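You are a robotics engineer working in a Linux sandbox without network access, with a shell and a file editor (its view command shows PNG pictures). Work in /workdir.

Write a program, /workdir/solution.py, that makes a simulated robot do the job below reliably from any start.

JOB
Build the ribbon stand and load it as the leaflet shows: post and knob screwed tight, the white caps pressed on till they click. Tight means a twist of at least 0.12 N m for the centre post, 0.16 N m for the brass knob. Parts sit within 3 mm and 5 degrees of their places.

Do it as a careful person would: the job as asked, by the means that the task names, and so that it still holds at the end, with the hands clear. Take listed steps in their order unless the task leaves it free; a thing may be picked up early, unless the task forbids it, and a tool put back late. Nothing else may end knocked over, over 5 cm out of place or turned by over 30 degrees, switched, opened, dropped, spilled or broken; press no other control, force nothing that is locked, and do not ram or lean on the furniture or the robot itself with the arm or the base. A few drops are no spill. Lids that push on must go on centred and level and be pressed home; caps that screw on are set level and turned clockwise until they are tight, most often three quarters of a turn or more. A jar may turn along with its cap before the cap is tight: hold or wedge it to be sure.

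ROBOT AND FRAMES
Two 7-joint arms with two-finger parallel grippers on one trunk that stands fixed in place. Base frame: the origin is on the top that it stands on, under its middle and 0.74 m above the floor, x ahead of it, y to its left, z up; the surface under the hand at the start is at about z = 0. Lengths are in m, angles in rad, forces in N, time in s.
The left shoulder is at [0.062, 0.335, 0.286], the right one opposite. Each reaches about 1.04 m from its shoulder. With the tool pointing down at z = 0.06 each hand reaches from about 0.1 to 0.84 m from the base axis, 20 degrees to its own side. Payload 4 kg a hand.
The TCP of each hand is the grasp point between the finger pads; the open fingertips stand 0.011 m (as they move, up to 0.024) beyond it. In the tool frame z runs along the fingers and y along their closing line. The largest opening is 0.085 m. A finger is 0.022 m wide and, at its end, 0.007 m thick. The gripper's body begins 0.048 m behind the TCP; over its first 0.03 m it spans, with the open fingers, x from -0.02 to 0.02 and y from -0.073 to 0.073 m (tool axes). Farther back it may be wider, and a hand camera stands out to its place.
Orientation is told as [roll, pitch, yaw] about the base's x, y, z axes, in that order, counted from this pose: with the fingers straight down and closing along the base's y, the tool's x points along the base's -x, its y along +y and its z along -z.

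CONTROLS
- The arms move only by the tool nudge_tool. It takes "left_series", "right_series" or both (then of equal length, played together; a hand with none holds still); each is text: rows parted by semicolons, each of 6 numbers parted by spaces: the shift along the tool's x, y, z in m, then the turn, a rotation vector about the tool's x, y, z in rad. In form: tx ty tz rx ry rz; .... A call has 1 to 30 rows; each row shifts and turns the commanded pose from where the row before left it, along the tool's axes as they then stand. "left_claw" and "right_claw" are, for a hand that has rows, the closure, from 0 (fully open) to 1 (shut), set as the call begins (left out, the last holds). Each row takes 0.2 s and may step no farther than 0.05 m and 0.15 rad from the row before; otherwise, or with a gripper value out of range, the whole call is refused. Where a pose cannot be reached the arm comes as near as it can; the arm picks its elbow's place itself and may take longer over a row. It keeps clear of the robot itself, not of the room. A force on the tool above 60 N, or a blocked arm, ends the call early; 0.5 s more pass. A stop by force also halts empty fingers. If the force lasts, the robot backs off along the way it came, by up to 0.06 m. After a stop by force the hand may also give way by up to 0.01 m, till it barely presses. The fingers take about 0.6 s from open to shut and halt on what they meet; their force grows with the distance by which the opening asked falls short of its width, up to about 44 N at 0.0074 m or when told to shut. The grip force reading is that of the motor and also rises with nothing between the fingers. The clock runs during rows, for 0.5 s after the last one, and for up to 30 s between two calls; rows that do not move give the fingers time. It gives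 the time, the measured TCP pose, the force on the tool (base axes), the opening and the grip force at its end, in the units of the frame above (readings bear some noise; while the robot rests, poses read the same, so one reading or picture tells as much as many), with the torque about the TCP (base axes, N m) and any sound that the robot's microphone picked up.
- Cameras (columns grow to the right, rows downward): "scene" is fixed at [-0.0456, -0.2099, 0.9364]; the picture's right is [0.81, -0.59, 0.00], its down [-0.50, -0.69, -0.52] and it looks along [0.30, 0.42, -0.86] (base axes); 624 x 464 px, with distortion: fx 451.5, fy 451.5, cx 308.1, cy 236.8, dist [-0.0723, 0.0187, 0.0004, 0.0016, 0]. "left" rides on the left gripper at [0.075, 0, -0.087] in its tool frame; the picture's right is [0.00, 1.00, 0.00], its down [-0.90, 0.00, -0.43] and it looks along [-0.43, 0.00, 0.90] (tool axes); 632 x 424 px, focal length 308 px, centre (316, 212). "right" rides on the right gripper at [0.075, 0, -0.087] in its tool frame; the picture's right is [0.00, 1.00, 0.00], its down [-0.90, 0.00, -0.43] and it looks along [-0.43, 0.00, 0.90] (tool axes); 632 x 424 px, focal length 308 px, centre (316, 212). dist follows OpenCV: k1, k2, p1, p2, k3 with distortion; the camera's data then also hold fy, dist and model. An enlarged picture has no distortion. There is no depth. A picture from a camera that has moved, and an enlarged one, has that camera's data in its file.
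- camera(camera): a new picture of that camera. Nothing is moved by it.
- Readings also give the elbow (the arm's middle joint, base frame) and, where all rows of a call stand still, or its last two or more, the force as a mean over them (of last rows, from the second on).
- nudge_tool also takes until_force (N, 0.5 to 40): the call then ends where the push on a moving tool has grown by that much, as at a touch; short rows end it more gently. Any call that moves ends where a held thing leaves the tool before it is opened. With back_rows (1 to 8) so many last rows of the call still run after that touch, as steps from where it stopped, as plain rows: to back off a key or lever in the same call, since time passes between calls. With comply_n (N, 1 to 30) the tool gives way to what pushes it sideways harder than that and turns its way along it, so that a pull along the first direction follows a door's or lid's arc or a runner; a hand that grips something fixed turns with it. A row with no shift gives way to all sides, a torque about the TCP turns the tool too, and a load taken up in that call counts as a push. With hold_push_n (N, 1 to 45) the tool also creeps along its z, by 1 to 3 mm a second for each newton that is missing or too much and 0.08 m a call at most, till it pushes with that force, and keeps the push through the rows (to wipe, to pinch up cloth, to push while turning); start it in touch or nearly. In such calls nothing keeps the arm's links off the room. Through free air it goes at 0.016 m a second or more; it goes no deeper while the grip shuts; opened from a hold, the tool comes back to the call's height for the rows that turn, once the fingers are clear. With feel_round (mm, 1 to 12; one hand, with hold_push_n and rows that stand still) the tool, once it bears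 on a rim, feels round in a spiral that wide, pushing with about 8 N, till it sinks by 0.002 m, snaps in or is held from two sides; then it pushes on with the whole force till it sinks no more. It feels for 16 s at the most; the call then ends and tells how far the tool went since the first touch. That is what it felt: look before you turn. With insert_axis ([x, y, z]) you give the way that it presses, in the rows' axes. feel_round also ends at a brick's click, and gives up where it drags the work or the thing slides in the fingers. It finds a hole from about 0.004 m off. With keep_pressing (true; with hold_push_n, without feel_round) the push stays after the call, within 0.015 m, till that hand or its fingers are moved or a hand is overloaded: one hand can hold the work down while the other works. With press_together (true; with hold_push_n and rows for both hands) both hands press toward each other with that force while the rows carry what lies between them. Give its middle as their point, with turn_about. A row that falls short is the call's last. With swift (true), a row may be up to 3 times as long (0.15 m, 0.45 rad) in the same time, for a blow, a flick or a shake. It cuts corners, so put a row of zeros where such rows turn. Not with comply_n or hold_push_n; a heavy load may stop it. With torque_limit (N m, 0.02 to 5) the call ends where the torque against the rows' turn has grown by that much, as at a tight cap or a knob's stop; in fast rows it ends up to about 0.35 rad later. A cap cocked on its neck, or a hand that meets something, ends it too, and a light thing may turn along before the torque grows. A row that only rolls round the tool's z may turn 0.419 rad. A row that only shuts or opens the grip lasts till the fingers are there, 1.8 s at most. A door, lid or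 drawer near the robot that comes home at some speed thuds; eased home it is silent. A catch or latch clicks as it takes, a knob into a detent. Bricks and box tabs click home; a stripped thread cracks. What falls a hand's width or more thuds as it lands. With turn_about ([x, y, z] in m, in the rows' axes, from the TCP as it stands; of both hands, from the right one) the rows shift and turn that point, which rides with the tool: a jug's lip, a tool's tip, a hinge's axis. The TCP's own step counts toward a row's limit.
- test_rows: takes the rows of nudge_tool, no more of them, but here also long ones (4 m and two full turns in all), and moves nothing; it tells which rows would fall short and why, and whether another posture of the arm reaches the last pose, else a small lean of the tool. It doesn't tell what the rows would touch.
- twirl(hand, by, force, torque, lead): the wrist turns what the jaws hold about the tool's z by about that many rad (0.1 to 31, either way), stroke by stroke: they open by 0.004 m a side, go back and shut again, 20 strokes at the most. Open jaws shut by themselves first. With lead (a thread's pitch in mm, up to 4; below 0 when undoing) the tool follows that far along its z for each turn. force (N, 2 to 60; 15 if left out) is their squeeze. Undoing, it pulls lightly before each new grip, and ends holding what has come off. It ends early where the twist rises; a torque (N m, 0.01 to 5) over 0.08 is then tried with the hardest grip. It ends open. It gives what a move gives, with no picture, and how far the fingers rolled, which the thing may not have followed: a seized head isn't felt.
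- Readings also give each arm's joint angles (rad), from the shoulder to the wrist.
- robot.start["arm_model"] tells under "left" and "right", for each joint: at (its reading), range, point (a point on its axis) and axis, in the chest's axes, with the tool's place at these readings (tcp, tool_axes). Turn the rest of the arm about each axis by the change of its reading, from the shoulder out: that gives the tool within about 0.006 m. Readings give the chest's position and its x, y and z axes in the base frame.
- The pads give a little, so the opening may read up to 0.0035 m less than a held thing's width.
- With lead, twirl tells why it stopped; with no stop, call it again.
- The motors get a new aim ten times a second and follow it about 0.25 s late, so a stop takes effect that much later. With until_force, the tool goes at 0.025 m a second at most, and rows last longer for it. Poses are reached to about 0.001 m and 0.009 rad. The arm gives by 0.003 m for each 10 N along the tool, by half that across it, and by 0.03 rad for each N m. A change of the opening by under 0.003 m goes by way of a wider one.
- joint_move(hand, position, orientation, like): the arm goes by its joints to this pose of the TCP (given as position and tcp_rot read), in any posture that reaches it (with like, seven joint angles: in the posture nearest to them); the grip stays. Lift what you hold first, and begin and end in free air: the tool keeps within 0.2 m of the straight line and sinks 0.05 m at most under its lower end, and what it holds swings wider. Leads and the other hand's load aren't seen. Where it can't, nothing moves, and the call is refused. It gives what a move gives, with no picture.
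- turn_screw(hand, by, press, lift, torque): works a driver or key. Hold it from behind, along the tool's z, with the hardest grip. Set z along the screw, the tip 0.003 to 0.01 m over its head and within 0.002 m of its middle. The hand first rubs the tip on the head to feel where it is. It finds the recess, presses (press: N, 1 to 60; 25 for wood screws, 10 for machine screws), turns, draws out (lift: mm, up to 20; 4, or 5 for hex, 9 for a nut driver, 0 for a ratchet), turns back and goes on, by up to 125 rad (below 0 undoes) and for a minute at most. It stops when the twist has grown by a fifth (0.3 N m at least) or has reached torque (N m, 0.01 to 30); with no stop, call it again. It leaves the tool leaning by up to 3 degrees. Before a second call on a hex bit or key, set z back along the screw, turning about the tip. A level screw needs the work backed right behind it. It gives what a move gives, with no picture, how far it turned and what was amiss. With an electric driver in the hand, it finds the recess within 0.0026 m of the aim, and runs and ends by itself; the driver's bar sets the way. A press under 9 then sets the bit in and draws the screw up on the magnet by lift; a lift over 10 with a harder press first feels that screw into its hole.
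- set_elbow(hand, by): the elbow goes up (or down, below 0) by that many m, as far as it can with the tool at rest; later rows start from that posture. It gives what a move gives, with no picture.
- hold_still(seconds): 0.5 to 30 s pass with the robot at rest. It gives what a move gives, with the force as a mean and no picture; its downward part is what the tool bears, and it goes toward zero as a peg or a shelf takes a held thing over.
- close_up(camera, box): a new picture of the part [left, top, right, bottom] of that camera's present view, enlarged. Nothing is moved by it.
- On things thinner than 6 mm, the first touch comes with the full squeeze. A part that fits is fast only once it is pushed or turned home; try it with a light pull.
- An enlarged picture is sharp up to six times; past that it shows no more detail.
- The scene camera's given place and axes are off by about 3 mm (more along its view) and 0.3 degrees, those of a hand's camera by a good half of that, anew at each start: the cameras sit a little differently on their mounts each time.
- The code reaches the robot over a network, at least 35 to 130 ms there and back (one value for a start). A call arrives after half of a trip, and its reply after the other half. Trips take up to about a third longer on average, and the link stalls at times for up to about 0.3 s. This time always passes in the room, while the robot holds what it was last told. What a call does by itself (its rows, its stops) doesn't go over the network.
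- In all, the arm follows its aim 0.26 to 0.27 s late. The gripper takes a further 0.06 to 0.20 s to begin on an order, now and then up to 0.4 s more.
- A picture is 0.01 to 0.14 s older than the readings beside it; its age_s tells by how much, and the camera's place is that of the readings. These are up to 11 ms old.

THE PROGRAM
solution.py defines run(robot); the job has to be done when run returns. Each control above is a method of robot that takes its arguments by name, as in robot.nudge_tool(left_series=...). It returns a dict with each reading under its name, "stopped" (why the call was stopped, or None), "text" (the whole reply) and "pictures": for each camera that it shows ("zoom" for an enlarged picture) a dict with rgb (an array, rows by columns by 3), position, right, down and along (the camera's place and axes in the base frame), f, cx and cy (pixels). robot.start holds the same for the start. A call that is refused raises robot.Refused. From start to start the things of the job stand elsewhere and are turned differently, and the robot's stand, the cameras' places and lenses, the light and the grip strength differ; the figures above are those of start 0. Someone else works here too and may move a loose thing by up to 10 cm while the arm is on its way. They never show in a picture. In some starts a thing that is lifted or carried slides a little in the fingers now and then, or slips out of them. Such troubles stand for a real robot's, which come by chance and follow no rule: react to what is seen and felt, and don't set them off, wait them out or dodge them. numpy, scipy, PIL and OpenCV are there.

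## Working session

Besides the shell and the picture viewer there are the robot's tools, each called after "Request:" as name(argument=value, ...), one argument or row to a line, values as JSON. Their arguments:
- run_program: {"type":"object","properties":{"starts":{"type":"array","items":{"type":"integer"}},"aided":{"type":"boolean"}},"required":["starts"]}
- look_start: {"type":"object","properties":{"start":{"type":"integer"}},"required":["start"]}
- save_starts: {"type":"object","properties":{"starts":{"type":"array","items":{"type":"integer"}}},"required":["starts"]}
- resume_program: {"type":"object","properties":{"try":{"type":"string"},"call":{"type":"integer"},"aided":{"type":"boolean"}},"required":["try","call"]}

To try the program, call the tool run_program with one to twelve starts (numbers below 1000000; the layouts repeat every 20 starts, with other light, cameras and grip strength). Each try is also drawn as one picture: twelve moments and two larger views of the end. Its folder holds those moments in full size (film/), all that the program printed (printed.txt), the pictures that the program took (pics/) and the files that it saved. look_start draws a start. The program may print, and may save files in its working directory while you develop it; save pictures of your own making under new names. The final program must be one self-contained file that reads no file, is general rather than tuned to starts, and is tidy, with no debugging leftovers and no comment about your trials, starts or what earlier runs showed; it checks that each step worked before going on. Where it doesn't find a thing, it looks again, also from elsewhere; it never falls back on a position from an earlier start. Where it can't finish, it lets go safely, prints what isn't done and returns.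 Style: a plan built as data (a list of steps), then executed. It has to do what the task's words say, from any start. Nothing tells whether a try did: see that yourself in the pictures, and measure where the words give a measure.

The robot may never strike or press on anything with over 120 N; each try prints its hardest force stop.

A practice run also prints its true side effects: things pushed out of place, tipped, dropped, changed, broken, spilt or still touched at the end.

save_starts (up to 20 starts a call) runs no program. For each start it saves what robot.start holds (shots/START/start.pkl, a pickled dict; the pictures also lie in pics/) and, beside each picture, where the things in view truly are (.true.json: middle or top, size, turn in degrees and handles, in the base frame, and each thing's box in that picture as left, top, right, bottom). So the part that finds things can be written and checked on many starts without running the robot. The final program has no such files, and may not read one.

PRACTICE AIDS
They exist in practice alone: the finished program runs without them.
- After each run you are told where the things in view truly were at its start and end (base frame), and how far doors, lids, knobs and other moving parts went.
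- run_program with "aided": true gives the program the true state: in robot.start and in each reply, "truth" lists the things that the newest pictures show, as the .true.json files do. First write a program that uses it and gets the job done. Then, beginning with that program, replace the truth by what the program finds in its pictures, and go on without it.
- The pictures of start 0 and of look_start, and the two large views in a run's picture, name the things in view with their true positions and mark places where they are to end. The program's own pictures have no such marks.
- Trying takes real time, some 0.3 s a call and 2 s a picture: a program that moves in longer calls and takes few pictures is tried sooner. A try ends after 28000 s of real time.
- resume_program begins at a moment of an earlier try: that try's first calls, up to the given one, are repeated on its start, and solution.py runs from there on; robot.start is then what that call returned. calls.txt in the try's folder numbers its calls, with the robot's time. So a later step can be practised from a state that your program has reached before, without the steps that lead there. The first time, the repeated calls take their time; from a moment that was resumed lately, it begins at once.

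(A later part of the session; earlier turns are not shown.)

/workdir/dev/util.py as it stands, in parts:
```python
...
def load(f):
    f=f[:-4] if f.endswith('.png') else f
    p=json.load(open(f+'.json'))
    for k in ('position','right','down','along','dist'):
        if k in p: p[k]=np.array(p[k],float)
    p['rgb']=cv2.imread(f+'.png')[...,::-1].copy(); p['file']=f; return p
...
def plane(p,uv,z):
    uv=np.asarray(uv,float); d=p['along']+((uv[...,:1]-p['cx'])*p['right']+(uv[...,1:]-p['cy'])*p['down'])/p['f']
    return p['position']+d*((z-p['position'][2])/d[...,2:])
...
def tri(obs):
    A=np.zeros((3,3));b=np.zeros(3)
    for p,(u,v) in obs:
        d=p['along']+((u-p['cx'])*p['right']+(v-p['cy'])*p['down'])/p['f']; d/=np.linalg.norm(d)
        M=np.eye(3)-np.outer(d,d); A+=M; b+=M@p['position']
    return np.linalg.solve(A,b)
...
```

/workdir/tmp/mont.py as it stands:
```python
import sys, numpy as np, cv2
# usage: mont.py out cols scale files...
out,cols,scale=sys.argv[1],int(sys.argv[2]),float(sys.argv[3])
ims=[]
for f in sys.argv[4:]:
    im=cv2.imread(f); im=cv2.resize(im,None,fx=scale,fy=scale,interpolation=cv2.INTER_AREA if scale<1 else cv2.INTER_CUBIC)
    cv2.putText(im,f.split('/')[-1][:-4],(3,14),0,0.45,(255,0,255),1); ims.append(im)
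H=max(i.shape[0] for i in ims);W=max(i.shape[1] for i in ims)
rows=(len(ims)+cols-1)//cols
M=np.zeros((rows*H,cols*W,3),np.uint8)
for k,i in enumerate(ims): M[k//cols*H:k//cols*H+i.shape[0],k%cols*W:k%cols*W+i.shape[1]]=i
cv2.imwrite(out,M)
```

```bash
cd /workdir && python tmp/mont.py tmp/m.png 3 0.9 shots/{14,34,54,15,35,55}/pics/000_scene.png; for s in 14 34 54 15 35 55; do python -c "
import json;j=json.load(open('shots/$s/pics/000_scene.json'));print(j['position'],j['along'],j['f'])"; done; python - <<'E'
import json,glob,numpy as np
for s in list(range(20))+[34,35]:
    T={}
    for f in glob.glob(f'/workdir/shots/{s}/pics/*.true.json'):
        for t in json.load(open(f))['things']: T[(t['name'],tuple(t['centre']))]=t
    print(s,[ (np.array(t['centre'])[:2]-[.105,.165]).round(3).tolist() for t in T.values() if t['name']=='centre post'], sorted(set(k[0] for k in T)))
E
```

```text
[-0.0845, -0.2577, 0.9127] [0.3909, 0.4734, -0.7894] 434.0
[-0.0456, 0.9724, 0.6405] [0.3647, -0.7588, -0.5397] 532.3
[-0.0172, -0.308, 0.9098] [0.2736, 0.5317, -0.8015] 446.0
[-0.2321, -0.5438, 1.2405] [0.3925, 0.4204, -0.818] 583.0
[-0.0246, 0.2482, 1.0711] [0.3548, -0.2074, -0.9116] 548.6
[0.0732, -0.0562, 1.1178] [0.2237, 0.0687, -0.9722] 507.5
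0 [[0.315, 0.25]] ['centre post', 'peg cap', 'ribbon spool', 'stand peg', 'tape roll', 'top plate', 'twine bobbin']
1 [[0.315, 0.25]] ['centre post', 'peg cap', 'ribbon spool', 'stand peg', 'tape roll', 'top plate', 'twine bobbin']
2 [[0.315, -0.05]] ['centre post', 'peg cap', 'ribbon spool', 'stand peg', 'tape roll', 'top plate', 'twine bobbin']
3 [[0.315, -0.05]] ['centre post', 'peg cap', 'ribbon spool', 'stand peg', 'tape roll', 'top plate', 'twine bobbin']
4 [[0.265, 0.0]] ['centre post', 'peg cap', 'ribbon spool', 'stand peg', 'tape roll', 'top plate', 'twine bobbin']
5 [[0.315, -0.05]] ['centre post', 'peg cap', 'ribbon spool', 'stand peg', 'tape roll', 'top plate', 'twine bobbin']
6 [[0.315, 0.25]] ['centre post', 'peg cap', 'ribbon spool', 'stand peg', 'tape roll', 'top plate', 'twine bobbin']
7 [[0.265, 0.2]] ['centre post', 'peg cap', 'ribbon spool', 'stand peg', 'tape roll', 'top plate', 'twine bobbin']
8 [[0.315, 0.15]] ['centre post', 'peg cap', 'ribbon spool', 'stand peg', 'tape roll', 'top plate', 'twine bobbin']
9 [[0.315, 0.15]] ['centre post', 'peg cap', 'ribbon spool', 'stand peg', 'tape roll', 'top plate', 'twine bobbin']
10 [[0.265, 0.1]] ['centre post', 'peg cap', 'ribbon spool', 'stand peg', 'tape roll', 'top plate', 'twine bobbin']
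11 [[0.315, 0.15]] ['centre post', 'peg cap', 'ribbon spool', 'stand peg', 'tape roll', 'top plate', 'twine bobbin']
12 [[0.315, 0.25]] ['centre post', 'peg cap', 'ribbon spool', 'stand peg', 'tape roll', 'top plate', 'twine bobbin']
13 [[0.315, -0.05]] ['centre post', 'peg cap', 'ribbon spool', 'stand peg', 'tape roll', 'top plate', 'twine bobbin']
14 [[0.315, 0.25]] ['centre post', 'peg cap', 'ribbon spool', 'stand peg', 'tape roll', 'top plate', 'twine bobbin']
15 [[0.315, 0.05]] ['centre post', 'peg cap', 'ribbon spool', 'stand peg', 'tape roll', 'top plate', 'twine bobbin']
16 [[0.315, 0.25]] ['centre post', 'peg cap', 'ribbon spool', 'stand peg', 'tape roll', 'top plate', 'twine bobbin']
17 [[0.315, 0.25]] ['centre post', 'peg cap', 'ribbon spool', 'stand peg', 'tape roll', 'top plate', 'twine bobbin']
18 [[0.315, 0.25]] ['brass knob', 'centre post', 'peg block', 'peg cap', 'ribbon spool', 'stand peg', 'tape roll', 'top plate', 'twine bobbin']
19 [[0.315, 0.25]] ['centre post', 'peg cap', 'ribbon spool', 'stand peg', 'tape roll', 'top plate', 'twine bobbin']
34 [[0.315, 0.25]] ['centre post', 'peg cap', 'ribbon spool', 'stand peg', 'tape roll', 'top plate', 'twine bobbin']
35 [[0.315, 0.05]] ['centre post', 'peg cap', 'ribbon spool', 'stand peg', 'tape roll', 'top plate', 'twine bobbin']
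```

View /workdir/tmp/m.png

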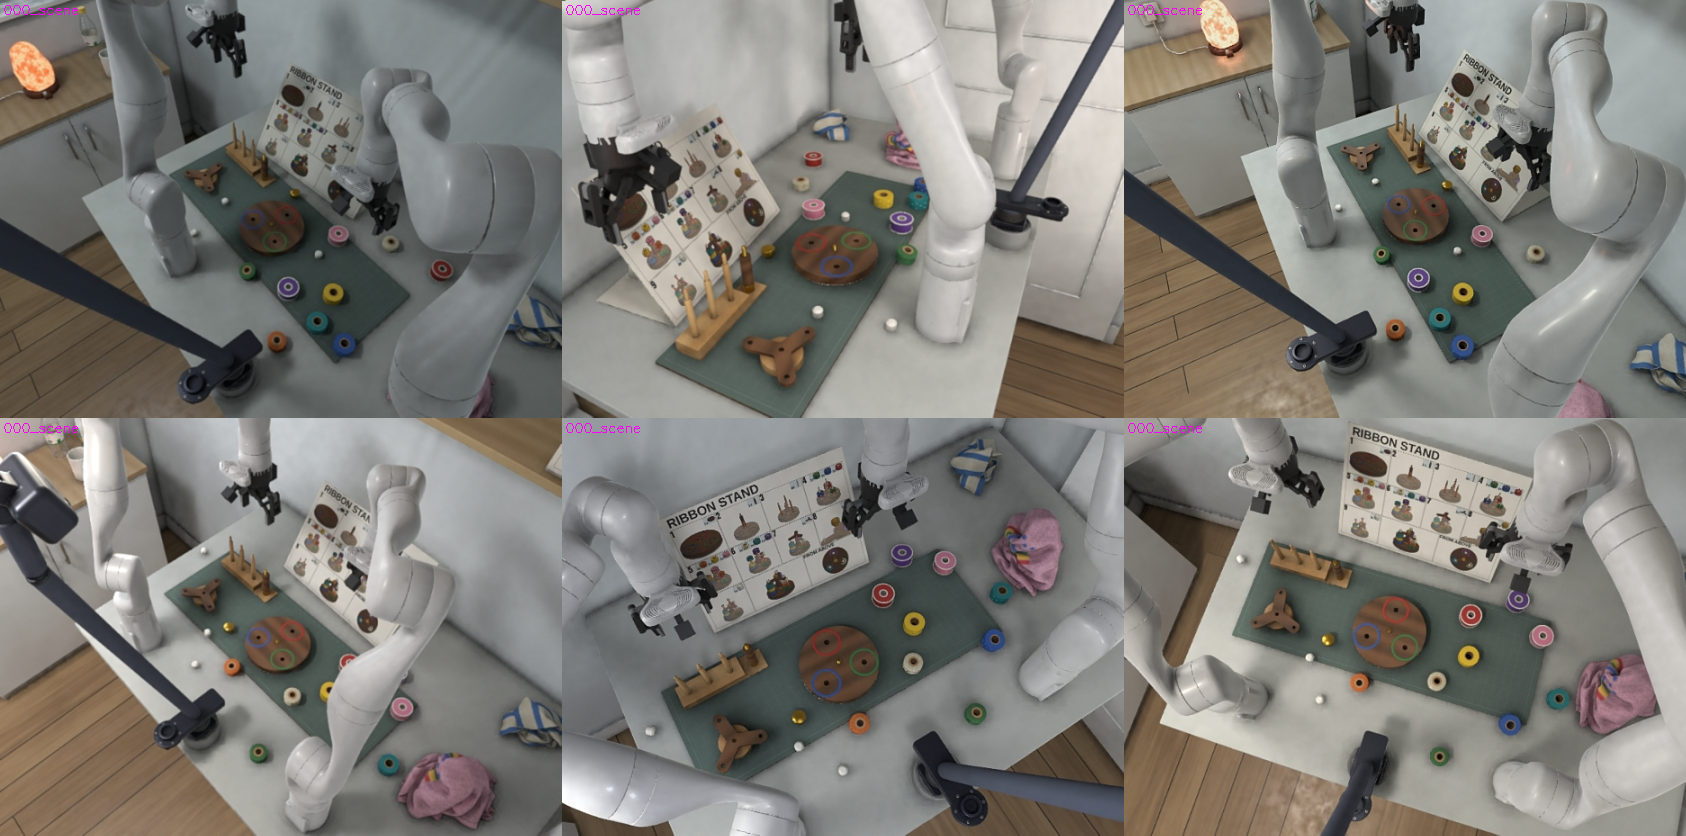

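```bash
cd /workdir && python - <<'E'
import pickle,numpy as np
for s in (0,4,15,35):
    d=pickle.load(open(f'shots/{s}/start.pkl','rb'))
    if s==0:
        print(d.keys()); print(d['arm_model']['left']); print({k:(v if k!='rgb' else v.shape) for k,v in d['pictures']['left'].items()})
    print(d['chest position'],d['chest axes'],d['arm_model']['right'].get('joints',[0,0])[:2] if isinstance(d['arm_model']['right'],dict) else '')
for s in range(20):
    d=pickle.load(open(f'shots/{s}/start.pkl','rb')); print(s,d['left_position'],d['right_position'],d['left_tcp_rot'],d['pictures']['left']['f'],d['pictures']['right']['f'],d['pictures']['left']['rgb'].shape,d['pictures']['right']['rgb'].shape,d['pictures']['left']['cx'], 'dist' in d['pictures']['left'])
E
python -c "import sys,cv2,scipy,numpy;print(sys.version,cv2.__version__,scipy.__version__,numpy.__version__)"; nproc; free -g; df -h /workdir | tail -1
```

```text
dict_keys(['stopped', 'text', 'clock', 'left_position', 'left_tcp_rot', 'left_contact_force', 'left_moment', 'left_gripper_width', 'left_grip_force', 'left_joint angles', 'left_elbow', 'right_position', 'right_tcp_rot', 'right_contact_force', 'right_moment', 'right_gripper_width', 'right_grip_force', 'right_joint angles', 'right_elbow', 'chest position', 'chest axes', 'pictures', 'arm_model'])
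{'at': [0.28711, 0.22026, 0.8676, 1.71583, -0.17453, 1.28596, -2.52322], 'range': [[-3.05433, 3.05433], [-2.19911, 2.19911], [-3.05433, 3.05433], [0.03491, 2.53073], [-3.05433, 3.05433], [-2.04204, 2.04204], [-3.05433, 3.05433]], 'point': [[0.06, 0.33, -0.1283], [0.0615, 0.3352, 0.0], [0.1074, 0.3283, 0.2053], [0.1549, 0.3099, 0.4096], [0.3213, 0.4205, 0.35], [0.4043, 0.4793, 0.3202], [0.4044, 0.4792, 0.1528]], 'axis': [[0.0, 0.0, -1.0], [0.2831, 0.9591, 0.0], [0.2096, -0.0619, 0.9758], [-0.5308, 0.831, 0.1667], [0.7823, 0.556, -0.2809], [-0.5793, 0.8151, 0.0001], [0.0, 0.0001, -1.0]], 'slides': [False, False, False, False, False, False, False], 'tcp': [0.4044, 0.4792, 0.0107], 'tool_axes': [[-1.0, 0.0004, 0.0], [0.0004, 1.0, 0.0001], [0.0, 0.0001, -1.0]]}
{'position': array([0.3294, 0.4791, 0.3835]), 'right': array([0.0013, 1.    , 0.002 ]), 'down': array([ 0.9028, -0.0021,  0.4301]), 'along': array([ 0.4301,  0.0012, -0.9028]), 'f': 308.1, 'cx': 316.0, 'cy': 212.0, 'age_s': 0.023, 'rgb': (424, 632, 3)}
[0.0001, 0.0001, 0.2859] [[1.0, -0.0004, 0.0], [0.0004, 1.0, 0.0], [0.0, 0.0, 1.0]] [0, 0]
[0.0001, 0.0001, 0.2858] [[1.0, -0.0004, 0.0], [0.0004, 1.0, 0.0], [0.0, 0.0, 1.0]] [0, 0]
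[0.0, -0.0001, 0.2859] [[1.0, -0.0004, 0.0], [0.0004, 1.0, 0.0], [0.0, 0.0, 1.0]] [0, 0]
[-0.0001, -0.0002, 0.2858] [[1.0, -0.0004, 0.0], [0.0004, 1.0, 0.0], [0.0, 0.0, 1.0]] [0, 0]
0 [0.4046, 0.4791, 0.2965] [0.3762, 0.0074, 0.272] [0.0, 0.0, 0.0] 308.1 308.1 (424, 632, 3) (424, 632, 3) 316.0 False
1 [0.4233, 0.4624, 0.3168] [0.4531, 0.0787, 0.3196] [0.0, 0.0, 0.0] 308.1 308.1 (424, 632, 3) (424, 632, 3) 316.0 False
2 [0.4437, 0.121, 0.3148] [0.4189, -0.1897, 0.3318] [0.0, 0.0, 0.0] 308.1 308.1 (424, 632, 3) (424, 632, 3) 316.0 False
3 [0.4258, 0.1739, 0.2793] [0.4874, -0.2406, 0.2663] [0.0, 0.0, -0.002] 308.1 308.1 (424, 632, 3) (424, 632, 3) 316.0 False
4 [0.4462, 0.3105, 0.2753] [0.3742, -0.0393, 0.3546] [0.0, -0.002, 0.0] 308.1 308.1 (424, 632, 3) (424, 632, 3) 316.0 False
5 [0.435, 0.1491, 0.2795] [0.4542, -0.2986, 0.3189] [0.0, 0.0, 0.0] 308.1 308.1 (424, 632, 3) (424, 632, 3) 316.0 False
6 [0.3942, 0.5702, 0.2909] [0.3762, 0.0004, 0.3368] [0.0, 0.0, -0.002] 308.1 308.1 (424, 632, 3) (424, 632, 3) 316.0 False
7 [0.4372, 0.4497, 0.2671] [0.3729, 0.0512, 0.3265] [0.0, 0.0, 0.0] 308.1 308.1 (424, 632, 3) (424, 632, 3) 316.0 False
8 [0.4668, 0.5192, 0.3324] [0.3745, 0.034, 0.3392] [-0.002, 0.0, 0.0] 308.1 308.1 (424, 632, 3) (424, 632, 3) 316.0 False
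9 [0.44, 0.4303, 0.2714] [0.375, -0.0311, 0.3125] [0.0, 0.0, 0.0] 308.1 308.1 (424, 632, 3) (424, 632, 3) 316.0 False
10 [0.3905, 0.3787, 0.3557] [0.3761, 0.0016, 0.3539] [0.0, -0.002, 0.0] 308.1 308.1 (424, 632, 3) (424, 632, 3) 316.0 False
11 [0.4298, 0.4259, 0.2616] [0.3755, -0.0246, 0.2738] [0.0, -0.002, -0.002] 308.1 308.1 (424, 632, 3) (424, 632, 3) 316.0 False
12 [0.3907, 0.5974, 0.3242] [0.376, 0.0153, 0.347] [0.002, 0.0, -0.002] 308.1 308.1 (424, 632, 3) (424, 632, 3) 316.0 False
13 [0.4181, 0.1913, 0.2953] [0.442, -0.1259, 0.3121] [0.0, 0.0, -0.002] 308.1 308.1 (424, 632, 3) (424, 632, 3) 316.0 False
14 [0.3991, 0.5358, 0.3578] [0.3757, 0.0193, 0.2558] [0.0, 0.0, 0.0] 308.1 308.1 (424, 632, 3) (424, 632, 3) 316.0 False
15 [0.4032, 0.2209, 0.3432] [0.4412, -0.1296, 0.3063] [0.0, 0.0, 0.0] 308.1 308.1 (424, 632, 3) (424, 632, 3) 316.0 False
16 [0.4716, 0.5456, 0.273] [0.3764, 0.0086, 0.3408] [0.0, 0.0, -0.002] 308.1 308.1 (424, 632, 3) (424, 632, 3) 316.0 False
17 [0.4244, 0.5574, 0.3226] [0.3761, 0.0091, 0.3097] [0.0, 0.0, 0.0] 308.1 308.1 (424, 632, 3) (424, 632, 3) 316.0 False
18 [0.5028, 0.5832, 0.2544] [0.3764, 0.0012, 0.2601] [0.0, 0.0, 0.0] 308.1 308.1 (424, 632, 3) (424, 632, 3) 316.0 False
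19 [0.4016, 0.5275, 0.3393] [0.3754, 0.025, 0.2933] [0.0, 0.0, -0.002] 308.1 308.1 (424, 632, 3) (424, 632, 3) 316.0 False
3.13.15 (main, Aug  5 2026, 12:25:43) [GCC 15.3.0] 4.12.0 1.16.1 2.3.5
2
               total        used        free      shared  buff/cache   available
Mem:               3           0           3           0           0           3
Swap:              0           0           0
/dev/vda        252G  1.6G   80G   2% /
```

```bash
cd /workdir && cat > src/10_geometry.py <<'E'
# ---------------------------------------------------------------- geometry

UP = np.array([0., 0., 1.])
DOWN = np.diag([-1., 1., -1.])      # the tool's axes at orientation [0, 0, 0]


def unit(v):
    return v / (np.linalg.norm(v, axis=-1, keepdims=True) + 1e-12)


def wrapped(angle):
    return (angle + np.pi) % (2 * np.pi) - np.pi


def toward(heading):
    """Level unit vectors for headings counted from the base's x axis."""
    return np.stack([np.cos(heading), np.sin(heading), np.zeros_like(heading)], -1)


def heading_of(v):
    return np.arctan2(v[1], v[0])


def turn(rotvec):
    return Rotation.from_rotvec(rotvec).as_matrix()


def rotvec_of(matrix):
    return Rotation.from_matrix(matrix).as_rotvec()


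def attitude(heading, lean=0.):
    """Tool axes with the camera's side toward heading; a lean above 0 swings the fingers that way."""
    return turn(UP * (heading + np.pi)) @ DOWN @ turn([0, lean, 0])


def at_height(point, z):
    return np.array([point[0], point[1], z])


def apart(a, b):
    """Distance as seen from above."""
    return np.linalg.norm(np.asarray(a)[..., :2] - np.asarray(b)[..., :2], axis=-1)


class Pose(NamedTuple):
    p: np.ndarray
    R: np.ndarray

    def world(self, points):
        return self.p + np.asarray(points) @ self.R.T

    def local(self, points):
        return (np.asarray(points) - self.p) @ self.R

    def shifted(self, by):
        return Pose(self.p + by, self.R)

    @property
    def heading(self):
        return heading_of(self.R[:, 1]) + np.pi / 2

    @property
    def lean(self):
        return np.arctan2(self.R[2, 0], -self.R[2, 2])


E
cat > dev/t2.py <<'E'
import numpy as np, pickle
from typing import NamedTuple
from scipy.spatial.transform import Rotation
E
cat src/10_geometry.py >> dev/t2.py
cat >> dev/t2.py <<'E'
class Arm:
    def __init__(self, robot, side):
        self.robot, self.side = robot, side
        self.sign = 1 if side == 'left' else -1
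        self.shoulder = np.array([0.06, 0.33 * self.sign, 0.286])
        self.reply = robot.start
        self.aim = Pose(self.pose.p, attitude(self.pose.heading))
    @property
    def pose(self):
        return Pose(np.array(self.reply[self.side + '_position']), Rotation.from_euler('xyz', self.reply[self.side + '_tcp_rot']).as_matrix() @ DOWN)
    def follow(self, poses):
        rows = []
        for pose in poses:
            shift, spin = pose.p - self.aim.p, rotvec_of(self.aim.R.T @ pose.R)
            n = int(max(np.linalg.norm(shift) / 0.045, np.linalg.norm(spin) / 0.14)) + 1
            rows += [np.r_[shift @ self.aim.R @ turn(spin * i / n), spin] / n for i in range(n)]
            self.aim = pose
        for i in range(0, len(rows), 30):
            self.reply = self.robot.nudge_tool(**{self.side + '_series': ';'.join(' '.join('%.6f' % x for x in r) for r in rows[i:i + 30])})
            if self.reply['stopped']: print(self.reply['stopped']); raise SystemExit
        LOG.write('%s %s %s %s %s\n'%(self.reply['clock'],self.side,self.aim.p.round(3), ((self.pose.p - self.aim.p) * 1000).round(1), self.reply[self.side + '_joint angles']))
    def go(self, p, heading, lean=0.):
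        p = np.array(p, float); a = self.aim
        a0, a1 = heading_of(a.p - self.shoulder), heading_of(p - self.shoulder)
        h0, h1 = a0 + wrapped(a.heading - a0), a1 + wrapped(heading - a1)
        q7=self.reply[self.side + '_joint angles'][6]*self.sign
        if abs(q7)>2.4 and np.sign(h0-a0)==np.sign(q7): h0-=2*np.pi*np.sign(q7)
        self.follow([Pose(a.p + (p - a.p) * t, attitude(h0 + (h1 - h0) * t, a.lean + (lean - a.lean) * t)) for t in (1/3, 2/3, 1)])
    def look(self):
        r = self.robot.camera(camera=self.side)
        DATA.append(dict(side=self.side, pic=r['pictures'][self.side], p=r[self.side + '_position'], rot=r[self.side + '_tcp_rot'], truth=r.get('truth')))
DATA = []
LOG=open('log.txt','w')
def run(robot):
    L, R = Arm(robot, 'left'), Arm(robot, 'right')
    R.go([0.37, -0.56, 0.30], np.pi / 2) if R.aim.p[1]<-0.25 else (R.go([0.37, min(R.aim.p[1],-0.15), 0.30], np.pi / 2), R.go([0.37, -0.56, 0.30], np.pi / 2))
    for y in np.arange(0.14, 0.71, 0.14):
        L.go([0.37, y, 0.30], np.pi / 2); L.look()
    for y in np.arange(-0.56, 0.01, 0.14):
        R.go([0.37, y, 0.30], np.pi / 2); R.look()
    if SHELF:
        L.go([0.15,0.7,0.3],np.pi/2)
        for p in ([0.36,0.1,0.42],[0.3,0.1,0.56]):
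            R.go(p,1.2,1.75); R.look()
    pickle.dump(DATA, open('survey.pkl', 'wb')); LOG.close()
SHELF=True
E
cp dev/t2.py solution.py
```

```text
(no output)
```

Request:
run_program(
  starts=[115],
  aided=true,
)

```text
start 115: the program crashed; ended at 15 s after 5 calls; force stops 0; side effects: none; picture: runs/013_start115/film.png
truly, at the start (base frame, m): stand peg middle [0.42, 0.37, 0.076], turned -90.0 degrees; stand peg middle [0.42, 0.32, 0.076], turned -90.0 degrees; stand peg middle [0.42, 0.27, 0.076], turned -90.0 degrees; ribbon spool middle [0.413, -0.13, 0.02], turned -81.0 degrees; ribbon spool middle [0.414, -0.312, 0.02], turned -168.0 degrees; ribbon spool middle [0.487, -0.234, 0.017], turned -108.0 degrees; tape roll middle [0.185, -0.288, 0.018], turned 133.0 degrees; tape roll middle [0.313, -0.152, 0.02], turned -60.0 degrees; tape roll middle [0.277, -0.386, 0.013], turned 142.0 degrees; twine bobbin middle [0.066, -0.15, 0.013], turned 66.0 degrees; twine bobbin middle [0.176, 0.081, 0.017], turned -154.0 degrees; twine bobbin middle [0.232, -0.095, 0.02], turned 72.0 degrees; top plate middle [0.289, 0.332, 0.027], turned -80.0 degrees; centre post middle [0.42, 0.215, 0.066], turned -90.0 degrees; peg cap middle [0.391, 0.482, 0.01], turned 141.0 degrees; peg cap middle [0.198, 0.217, 0.017], turned 81.0 degrees
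truly, at the end (base frame, m): stand peg middle [0.42, 0.37, 0.076], turned -90.0 degrees; stand peg middle [0.42, 0.32, 0.076], turned -90.0 degrees; stand peg middle [0.42, 0.27, 0.076], turned -90.0 degrees; ribbon spool middle [0.413, -0.13, 0.02], turned -81.0 degrees; ribbon spool middle [0.414, -0.312, 0.02], turned -168.0 degrees; ribbon spool middle [0.487, -0.234, 0.017], turned -108.0 degrees; tape roll middle [0.185, -0.288, 0.018], turned 133.0 degrees; tape roll middle [0.313, -0.152, 0.02], turned -60.0 degrees; tape roll middle [0.277, -0.386, 0.013], turned 142.0 degrees; twine bobbin middle [0.066, -0.15, 0.013], turned 66.0 degrees; twine bobbin middle [0.176, 0.081, 0.017], turned -154.0 degrees; twine bobbin middle [0.232, -0.095, 0.02], turned 72.0 degrees; top plate middle [0.289, 0.332, 0.027], turned -80.0 degrees; centre post middle [0.42, 0.215, 0.066], turned -90.0 degrees; peg cap middle [0.391, 0.482, 0.01], turned 141.0 degrees; peg cap middle [0.198, 0.217, 0.017], turned 81.0 degrees
Traceback (most recent call last):
  File "solution.py", line 108, in run
    L.go([0.37, y, 0.30], np.pi / 2); L.look()
                                      ~~~~~~^^
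  File "solution.py", line 101, in look
    DATA.append(dict(side=self.side, pic=r['pictures'][self.side], p=r[self.side + '_position'], rot=r[self.side + '_tcp_rot'], truth=r.get('truth')))
                                                                     ~^^^^^^^^^^^^^^^^^^^^^^^^^
KeyError: 'left_position'
```

```bash
cd /workdir && sed -i "s/p=r\[self.side + '_position'\], rot=r\[self.side + '_tcp_rot'\]/p=self.pose.p, R=self.pose.R/" dev/t2.py && cp dev/t2.py solution.py
```

```text
(no output)
```

Request:
run_program(
  starts=[115],
  aided=true,
)

```text
start 115: the program ran to its end; ended at 40 s after 28 calls; force stops 0; side effects: none; picture: runs/014_start115/film.png
truly, at the start (base frame, m): stand peg middle [0.42, 0.37, 0.076], turned -90.0 degrees; stand peg middle [0.42, 0.32, 0.076], turned -90.0 degrees; stand peg middle [0.42, 0.27, 0.076], turned -90.0 degrees; ribbon spool middle [0.413, -0.13, 0.02], turned -81.0 degrees; ribbon spool middle [0.414, -0.312, 0.02], turned -168.0 degrees; ribbon spool middle [0.487, -0.234, 0.017], turned -108.0 degrees; tape roll middle [0.185, -0.288, 0.018], turned 133.0 degrees; tape roll middle [0.313, -0.152, 0.02], turned -60.0 degrees; tape roll middle [0.277, -0.386, 0.013], turned 142.0 degrees; twine bobbin middle [0.066, -0.15, 0.013], turned 66.0 degrees; twine bobbin middle [0.176, 0.081, 0.017], turned -154.0 degrees; twine bobbin middle [0.232, -0.095, 0.02], turned 72.0 degrees; top plate middle [0.289, 0.332, 0.027], turned -80.0 degrees; centre post middle [0.42, 0.215, 0.066], turned -90.0 degrees; peg cap middle [0.391, 0.482, 0.01], turned 141.0 degrees; peg cap middle [0.198, 0.217, 0.017], turned 81.0 degrees
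truly, at the end (base frame, m): stand peg middle [0.42, 0.37, 0.076], turned -90.0 degrees; stand peg middle [0.42, 0.32, 0.076], turned -90.0 degrees; stand peg middle [0.42, 0.27, 0.076], turned -90.0 degrees; ribbon spool middle [0.413, -0.13, 0.02], turned -81.0 degrees; ribbon spool middle [0.414, -0.312, 0.02], turned -168.0 degrees; ribbon spool middle [0.487, -0.234, 0.017], turned -108.0 degrees; tape roll middle [0.185, -0.288, 0.018], turned 133.0 degrees; tape roll middle [0.313, -0.152, 0.02], turned -60.0 degrees; tape roll middle [0.277, -0.386, 0.013], turned 142.0 degrees; twine bobbin middle [0.066, -0.15, 0.013], turned 66.0 degrees; twine bobbin middle [0.176, 0.081, 0.017], turned -154.0 degrees; twine bobbin middle [0.232, -0.095, 0.02], turned 72.0 degrees; top plate middle [0.289, 0.332, 0.027], turned -80.0 degrees; centre post middle [0.42, 0.215, 0.066], turned -90.0 degrees; peg cap middle [0.391, 0.482, 0.01], turned 141.0 degrees; peg cap middle [0.198, 0.217, 0.017], turned 81.0 degrees
```

```bash
cd /workdir && ls runs/014_start115; cat runs/014_start115/log.txt; python tmp/mont.py tmp/m.png 3 0.9 $(ls runs/014_start115/pics/*.png | grep -v 000_)
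```

```text
calls.txt
film
film.png
log.txt
pics
printed.txt
solution.py
survey.pkl
3.0 right [ 0.37 -0.15  0.3 ] [-0.6  0.   1.1] [0.284, 0.152, -0.281, 1.723, 0.047, 1.276, 0.995]
6.8 right [ 0.37 -0.56  0.3 ] [-0.5 -1.4  1.1] [-0.447, 0.197, 0.241, 1.66, -0.047, 1.288, 2.271]
15.1 left [0.37 0.14 0.3 ] [-0.5 -1.  -1.3] [0.517, 0.15, -0.037, 1.723, 0.003, 1.265, -2.124]
16.9 left [0.37 0.28 0.3 ] [-0.1 -1.6 -1.5] [0.274, 0.031, 0.124, 1.857, -0.01, 1.25, -1.716]
18.8 left [0.37 0.42 0.3 ] [-0.5 -1.4  0.1] [0.026, 0.049, 0.333, 1.836, -0.023, 1.26, -1.255]
20.6 left [0.37 0.56 0.3 ] [-0.5 -1.2 -1.1] [-0.248, 0.208, 0.492, 1.67, -0.106, 1.292, -0.808]
22.6 left [0.37 0.7  0.3 ] [-2.3 -1.7 -2.8] [-0.545, 0.447, 0.534, 1.363, -0.229, 1.396, -0.492]
24.6 right [ 0.37 -0.56  0.3 ] [-0.8 -2.4  0.8] [-0.45, 0.199, 0.241, 1.658, -0.047, 1.288, 2.274]
26.4 right [ 0.37 -0.42  0.3 ] [-0.4 -0.9  0. ] [-0.208, 0.052, 0.082, 1.831, 0.002, 1.257, 1.862]
28.3 right [ 0.37 -0.28  0.3 ] [ 0.7  0.5 -0.3] [0.037, 0.042, -0.131, 1.843, 0.012, 1.258, 1.403]
30.1 right [ 0.37 -0.14  0.3 ] [-1.2  1.5  0.1] [0.298, 0.168, -0.304, 1.709, 0.056, 1.278, 0.96]
32.0 right [0.37 0.   0.3 ] [ 0.  -0.6  0.4] [0.569, 0.384, -0.367, 1.429, 0.141, 1.36, 0.634]
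34.0 left [0.15 0.7  0.3 ] [-3.  -3.8 -1.5] [-0.815, 0.197, 0.648, 1.702, -0.127, 1.286, -0.08]
38.2 right [0.36 0.1  0.42] [-2.  -1.5  1.2] [0.593, 0.414, -0.079, 2.508, -2.613, 1.548, 3.058]
40.0 right [0.3  0.1  0.56] [-2.6 -0.6 -1.1] [0.67, -0.115, -0.157, 2.374, -2.686, 0.939, 2.773]
```

View /workdir/tmp/m.png

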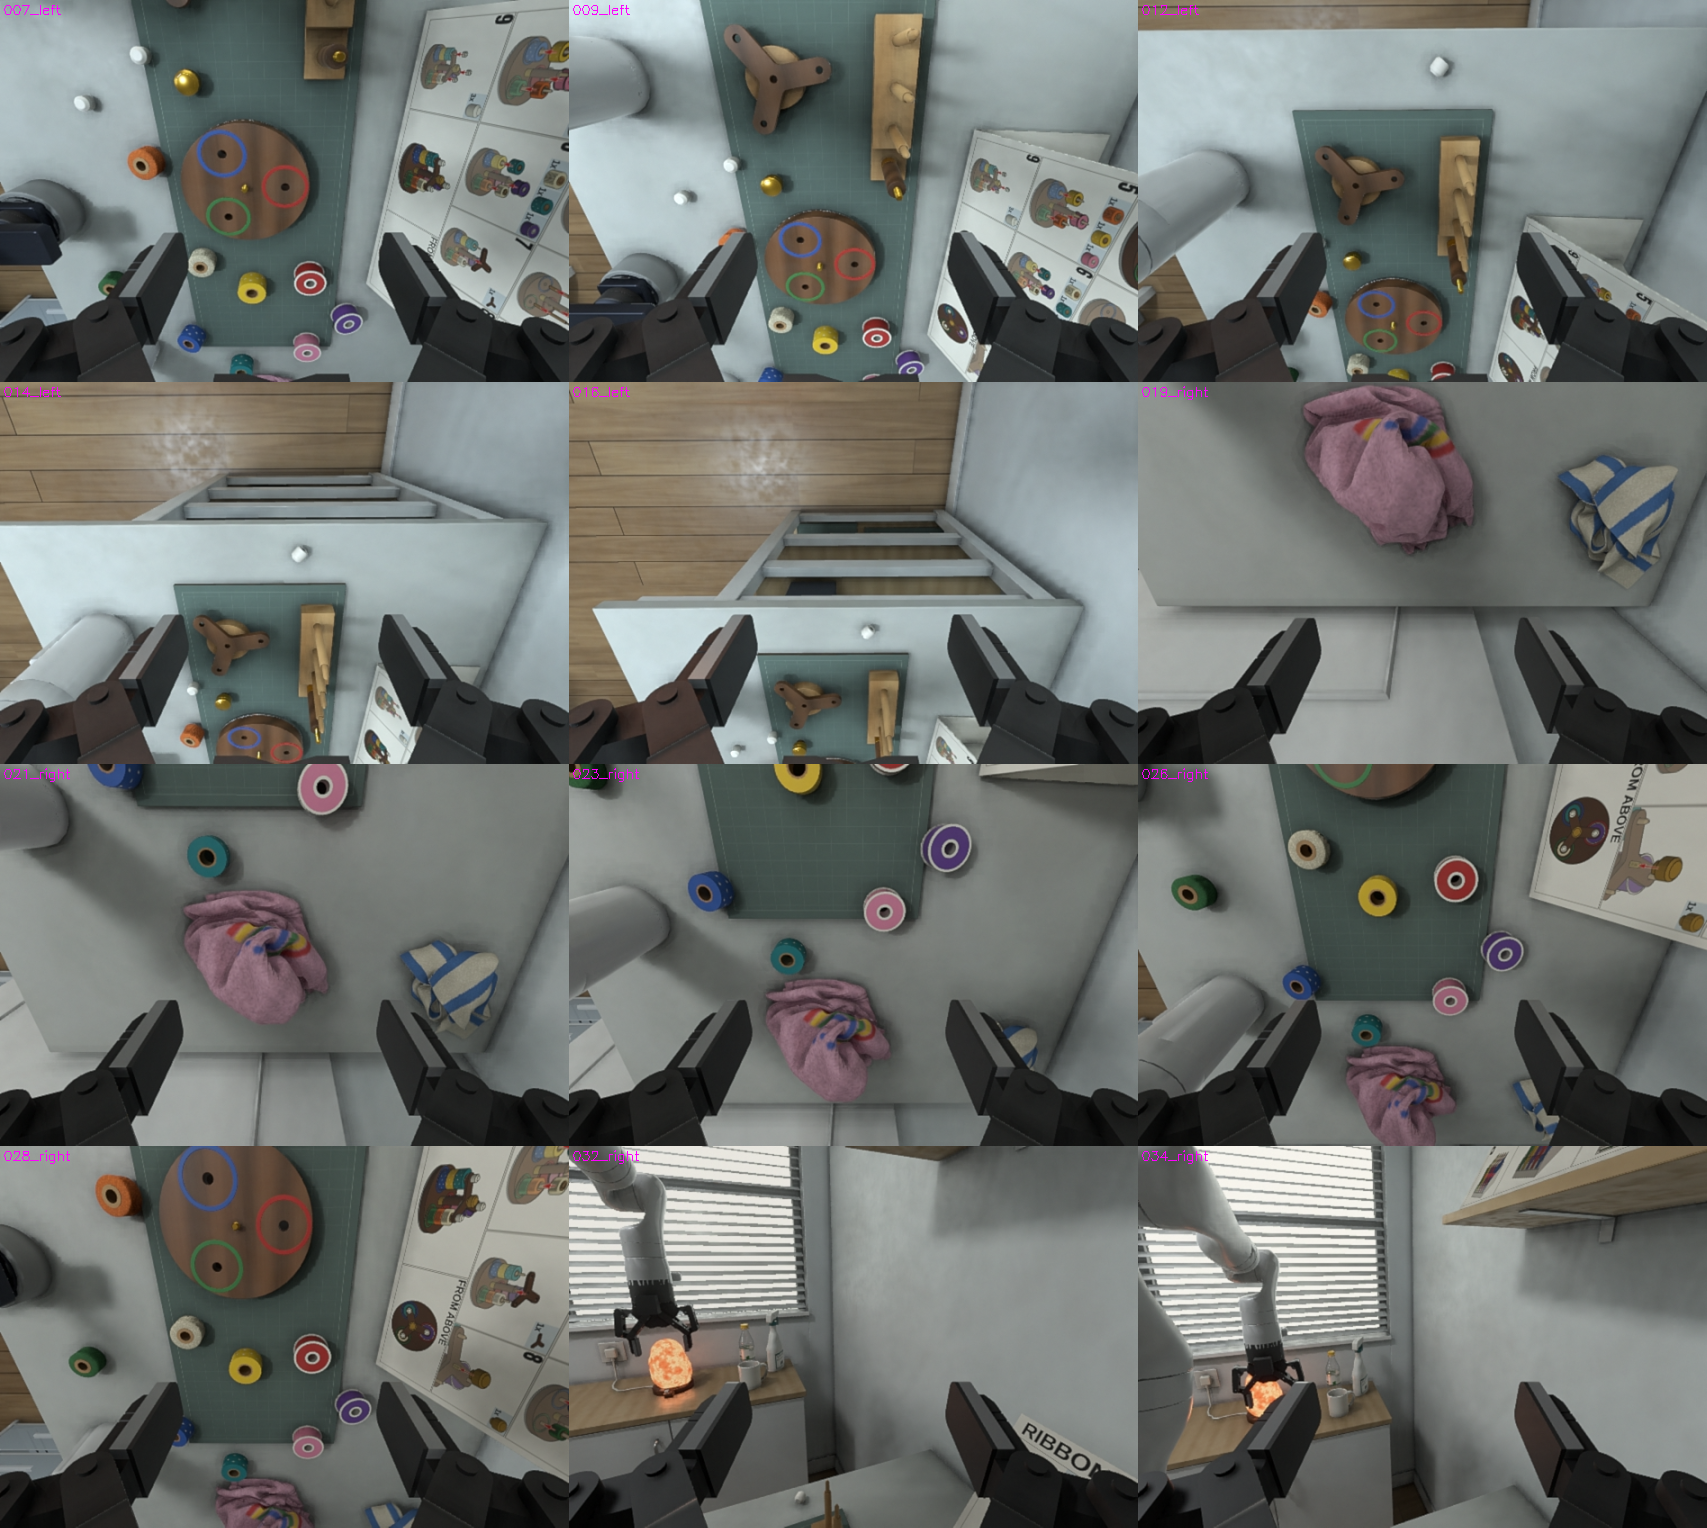

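```bash
cd /workdir && python - <<'E'
import sys; sys.path.insert(0,'dev')
from util import *
d='runs/014_start115/pics/'
a,b=load(d+'032_right'),load(d+'034_right')
print(tri([(a,(314,1)),(b,(340,88))]),tri([(a,(413,16)),(b,(411,91))]))
a=load(d+'016_left'); print(plane(a,np.array([[592-569,607-382],[1083-569,604-382]])/.9,0))
a=load(d+'021_right'); print(plane(a,np.array([[50,1052-764],[485,1052-764]])/.9,0))
a=load(d+'012_left'); print('mat',plane(a,np.array([[1293-1138,110],[1493-1138,110]])/.9,0.007))
a=load(d+'028_right'); print('mat',plane(a,np.array([[190,1442-1146],[335,1442-1146]])/.9,0.007))
E
python - <<'E'
s=open('/workdir/dev/t2.py').read()
s=s[:s.index('def run(robot)')]+'''def run(robot):
    L, R = Arm(robot, 'left'), Arm(robot, 'right')
    mid=(L.aim.p[1]+R.aim.p[1])/2
    for y in mid-0.14*np.arange(1,5):
        R.go([0.37, y, 0.30], np.pi / 2); R.look()
    for y in mid+0.14*np.arange(4):
        L.go([0.37, y, 0.30], np.pi / 2); L.look()
    pickle.dump(DATA, open('survey.pkl', 'wb')); LOG.close()
'''
open('/workdir/dev/t2.py','w').write(s); open('/workdir/solution.py','w').write(s)
E
```

```text
[0.5373 0.5799 0.6936] [0.7409 0.6009 0.6988]
[[-0.0584  0.5278  0.    ]
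 [ 0.7418  0.5313  0.    ]]
[[-0.0647 -0.7346  0.    ]
 [ 0.7457 -0.7317 -0.    ]]
mat [[0.1985 0.4311 0.007 ]
 [0.4649 0.4303 0.007 ]]
mat [[ 0.1959 -0.3269  0.007 ]
 [ 0.4658 -0.3258  0.007 ]]
```

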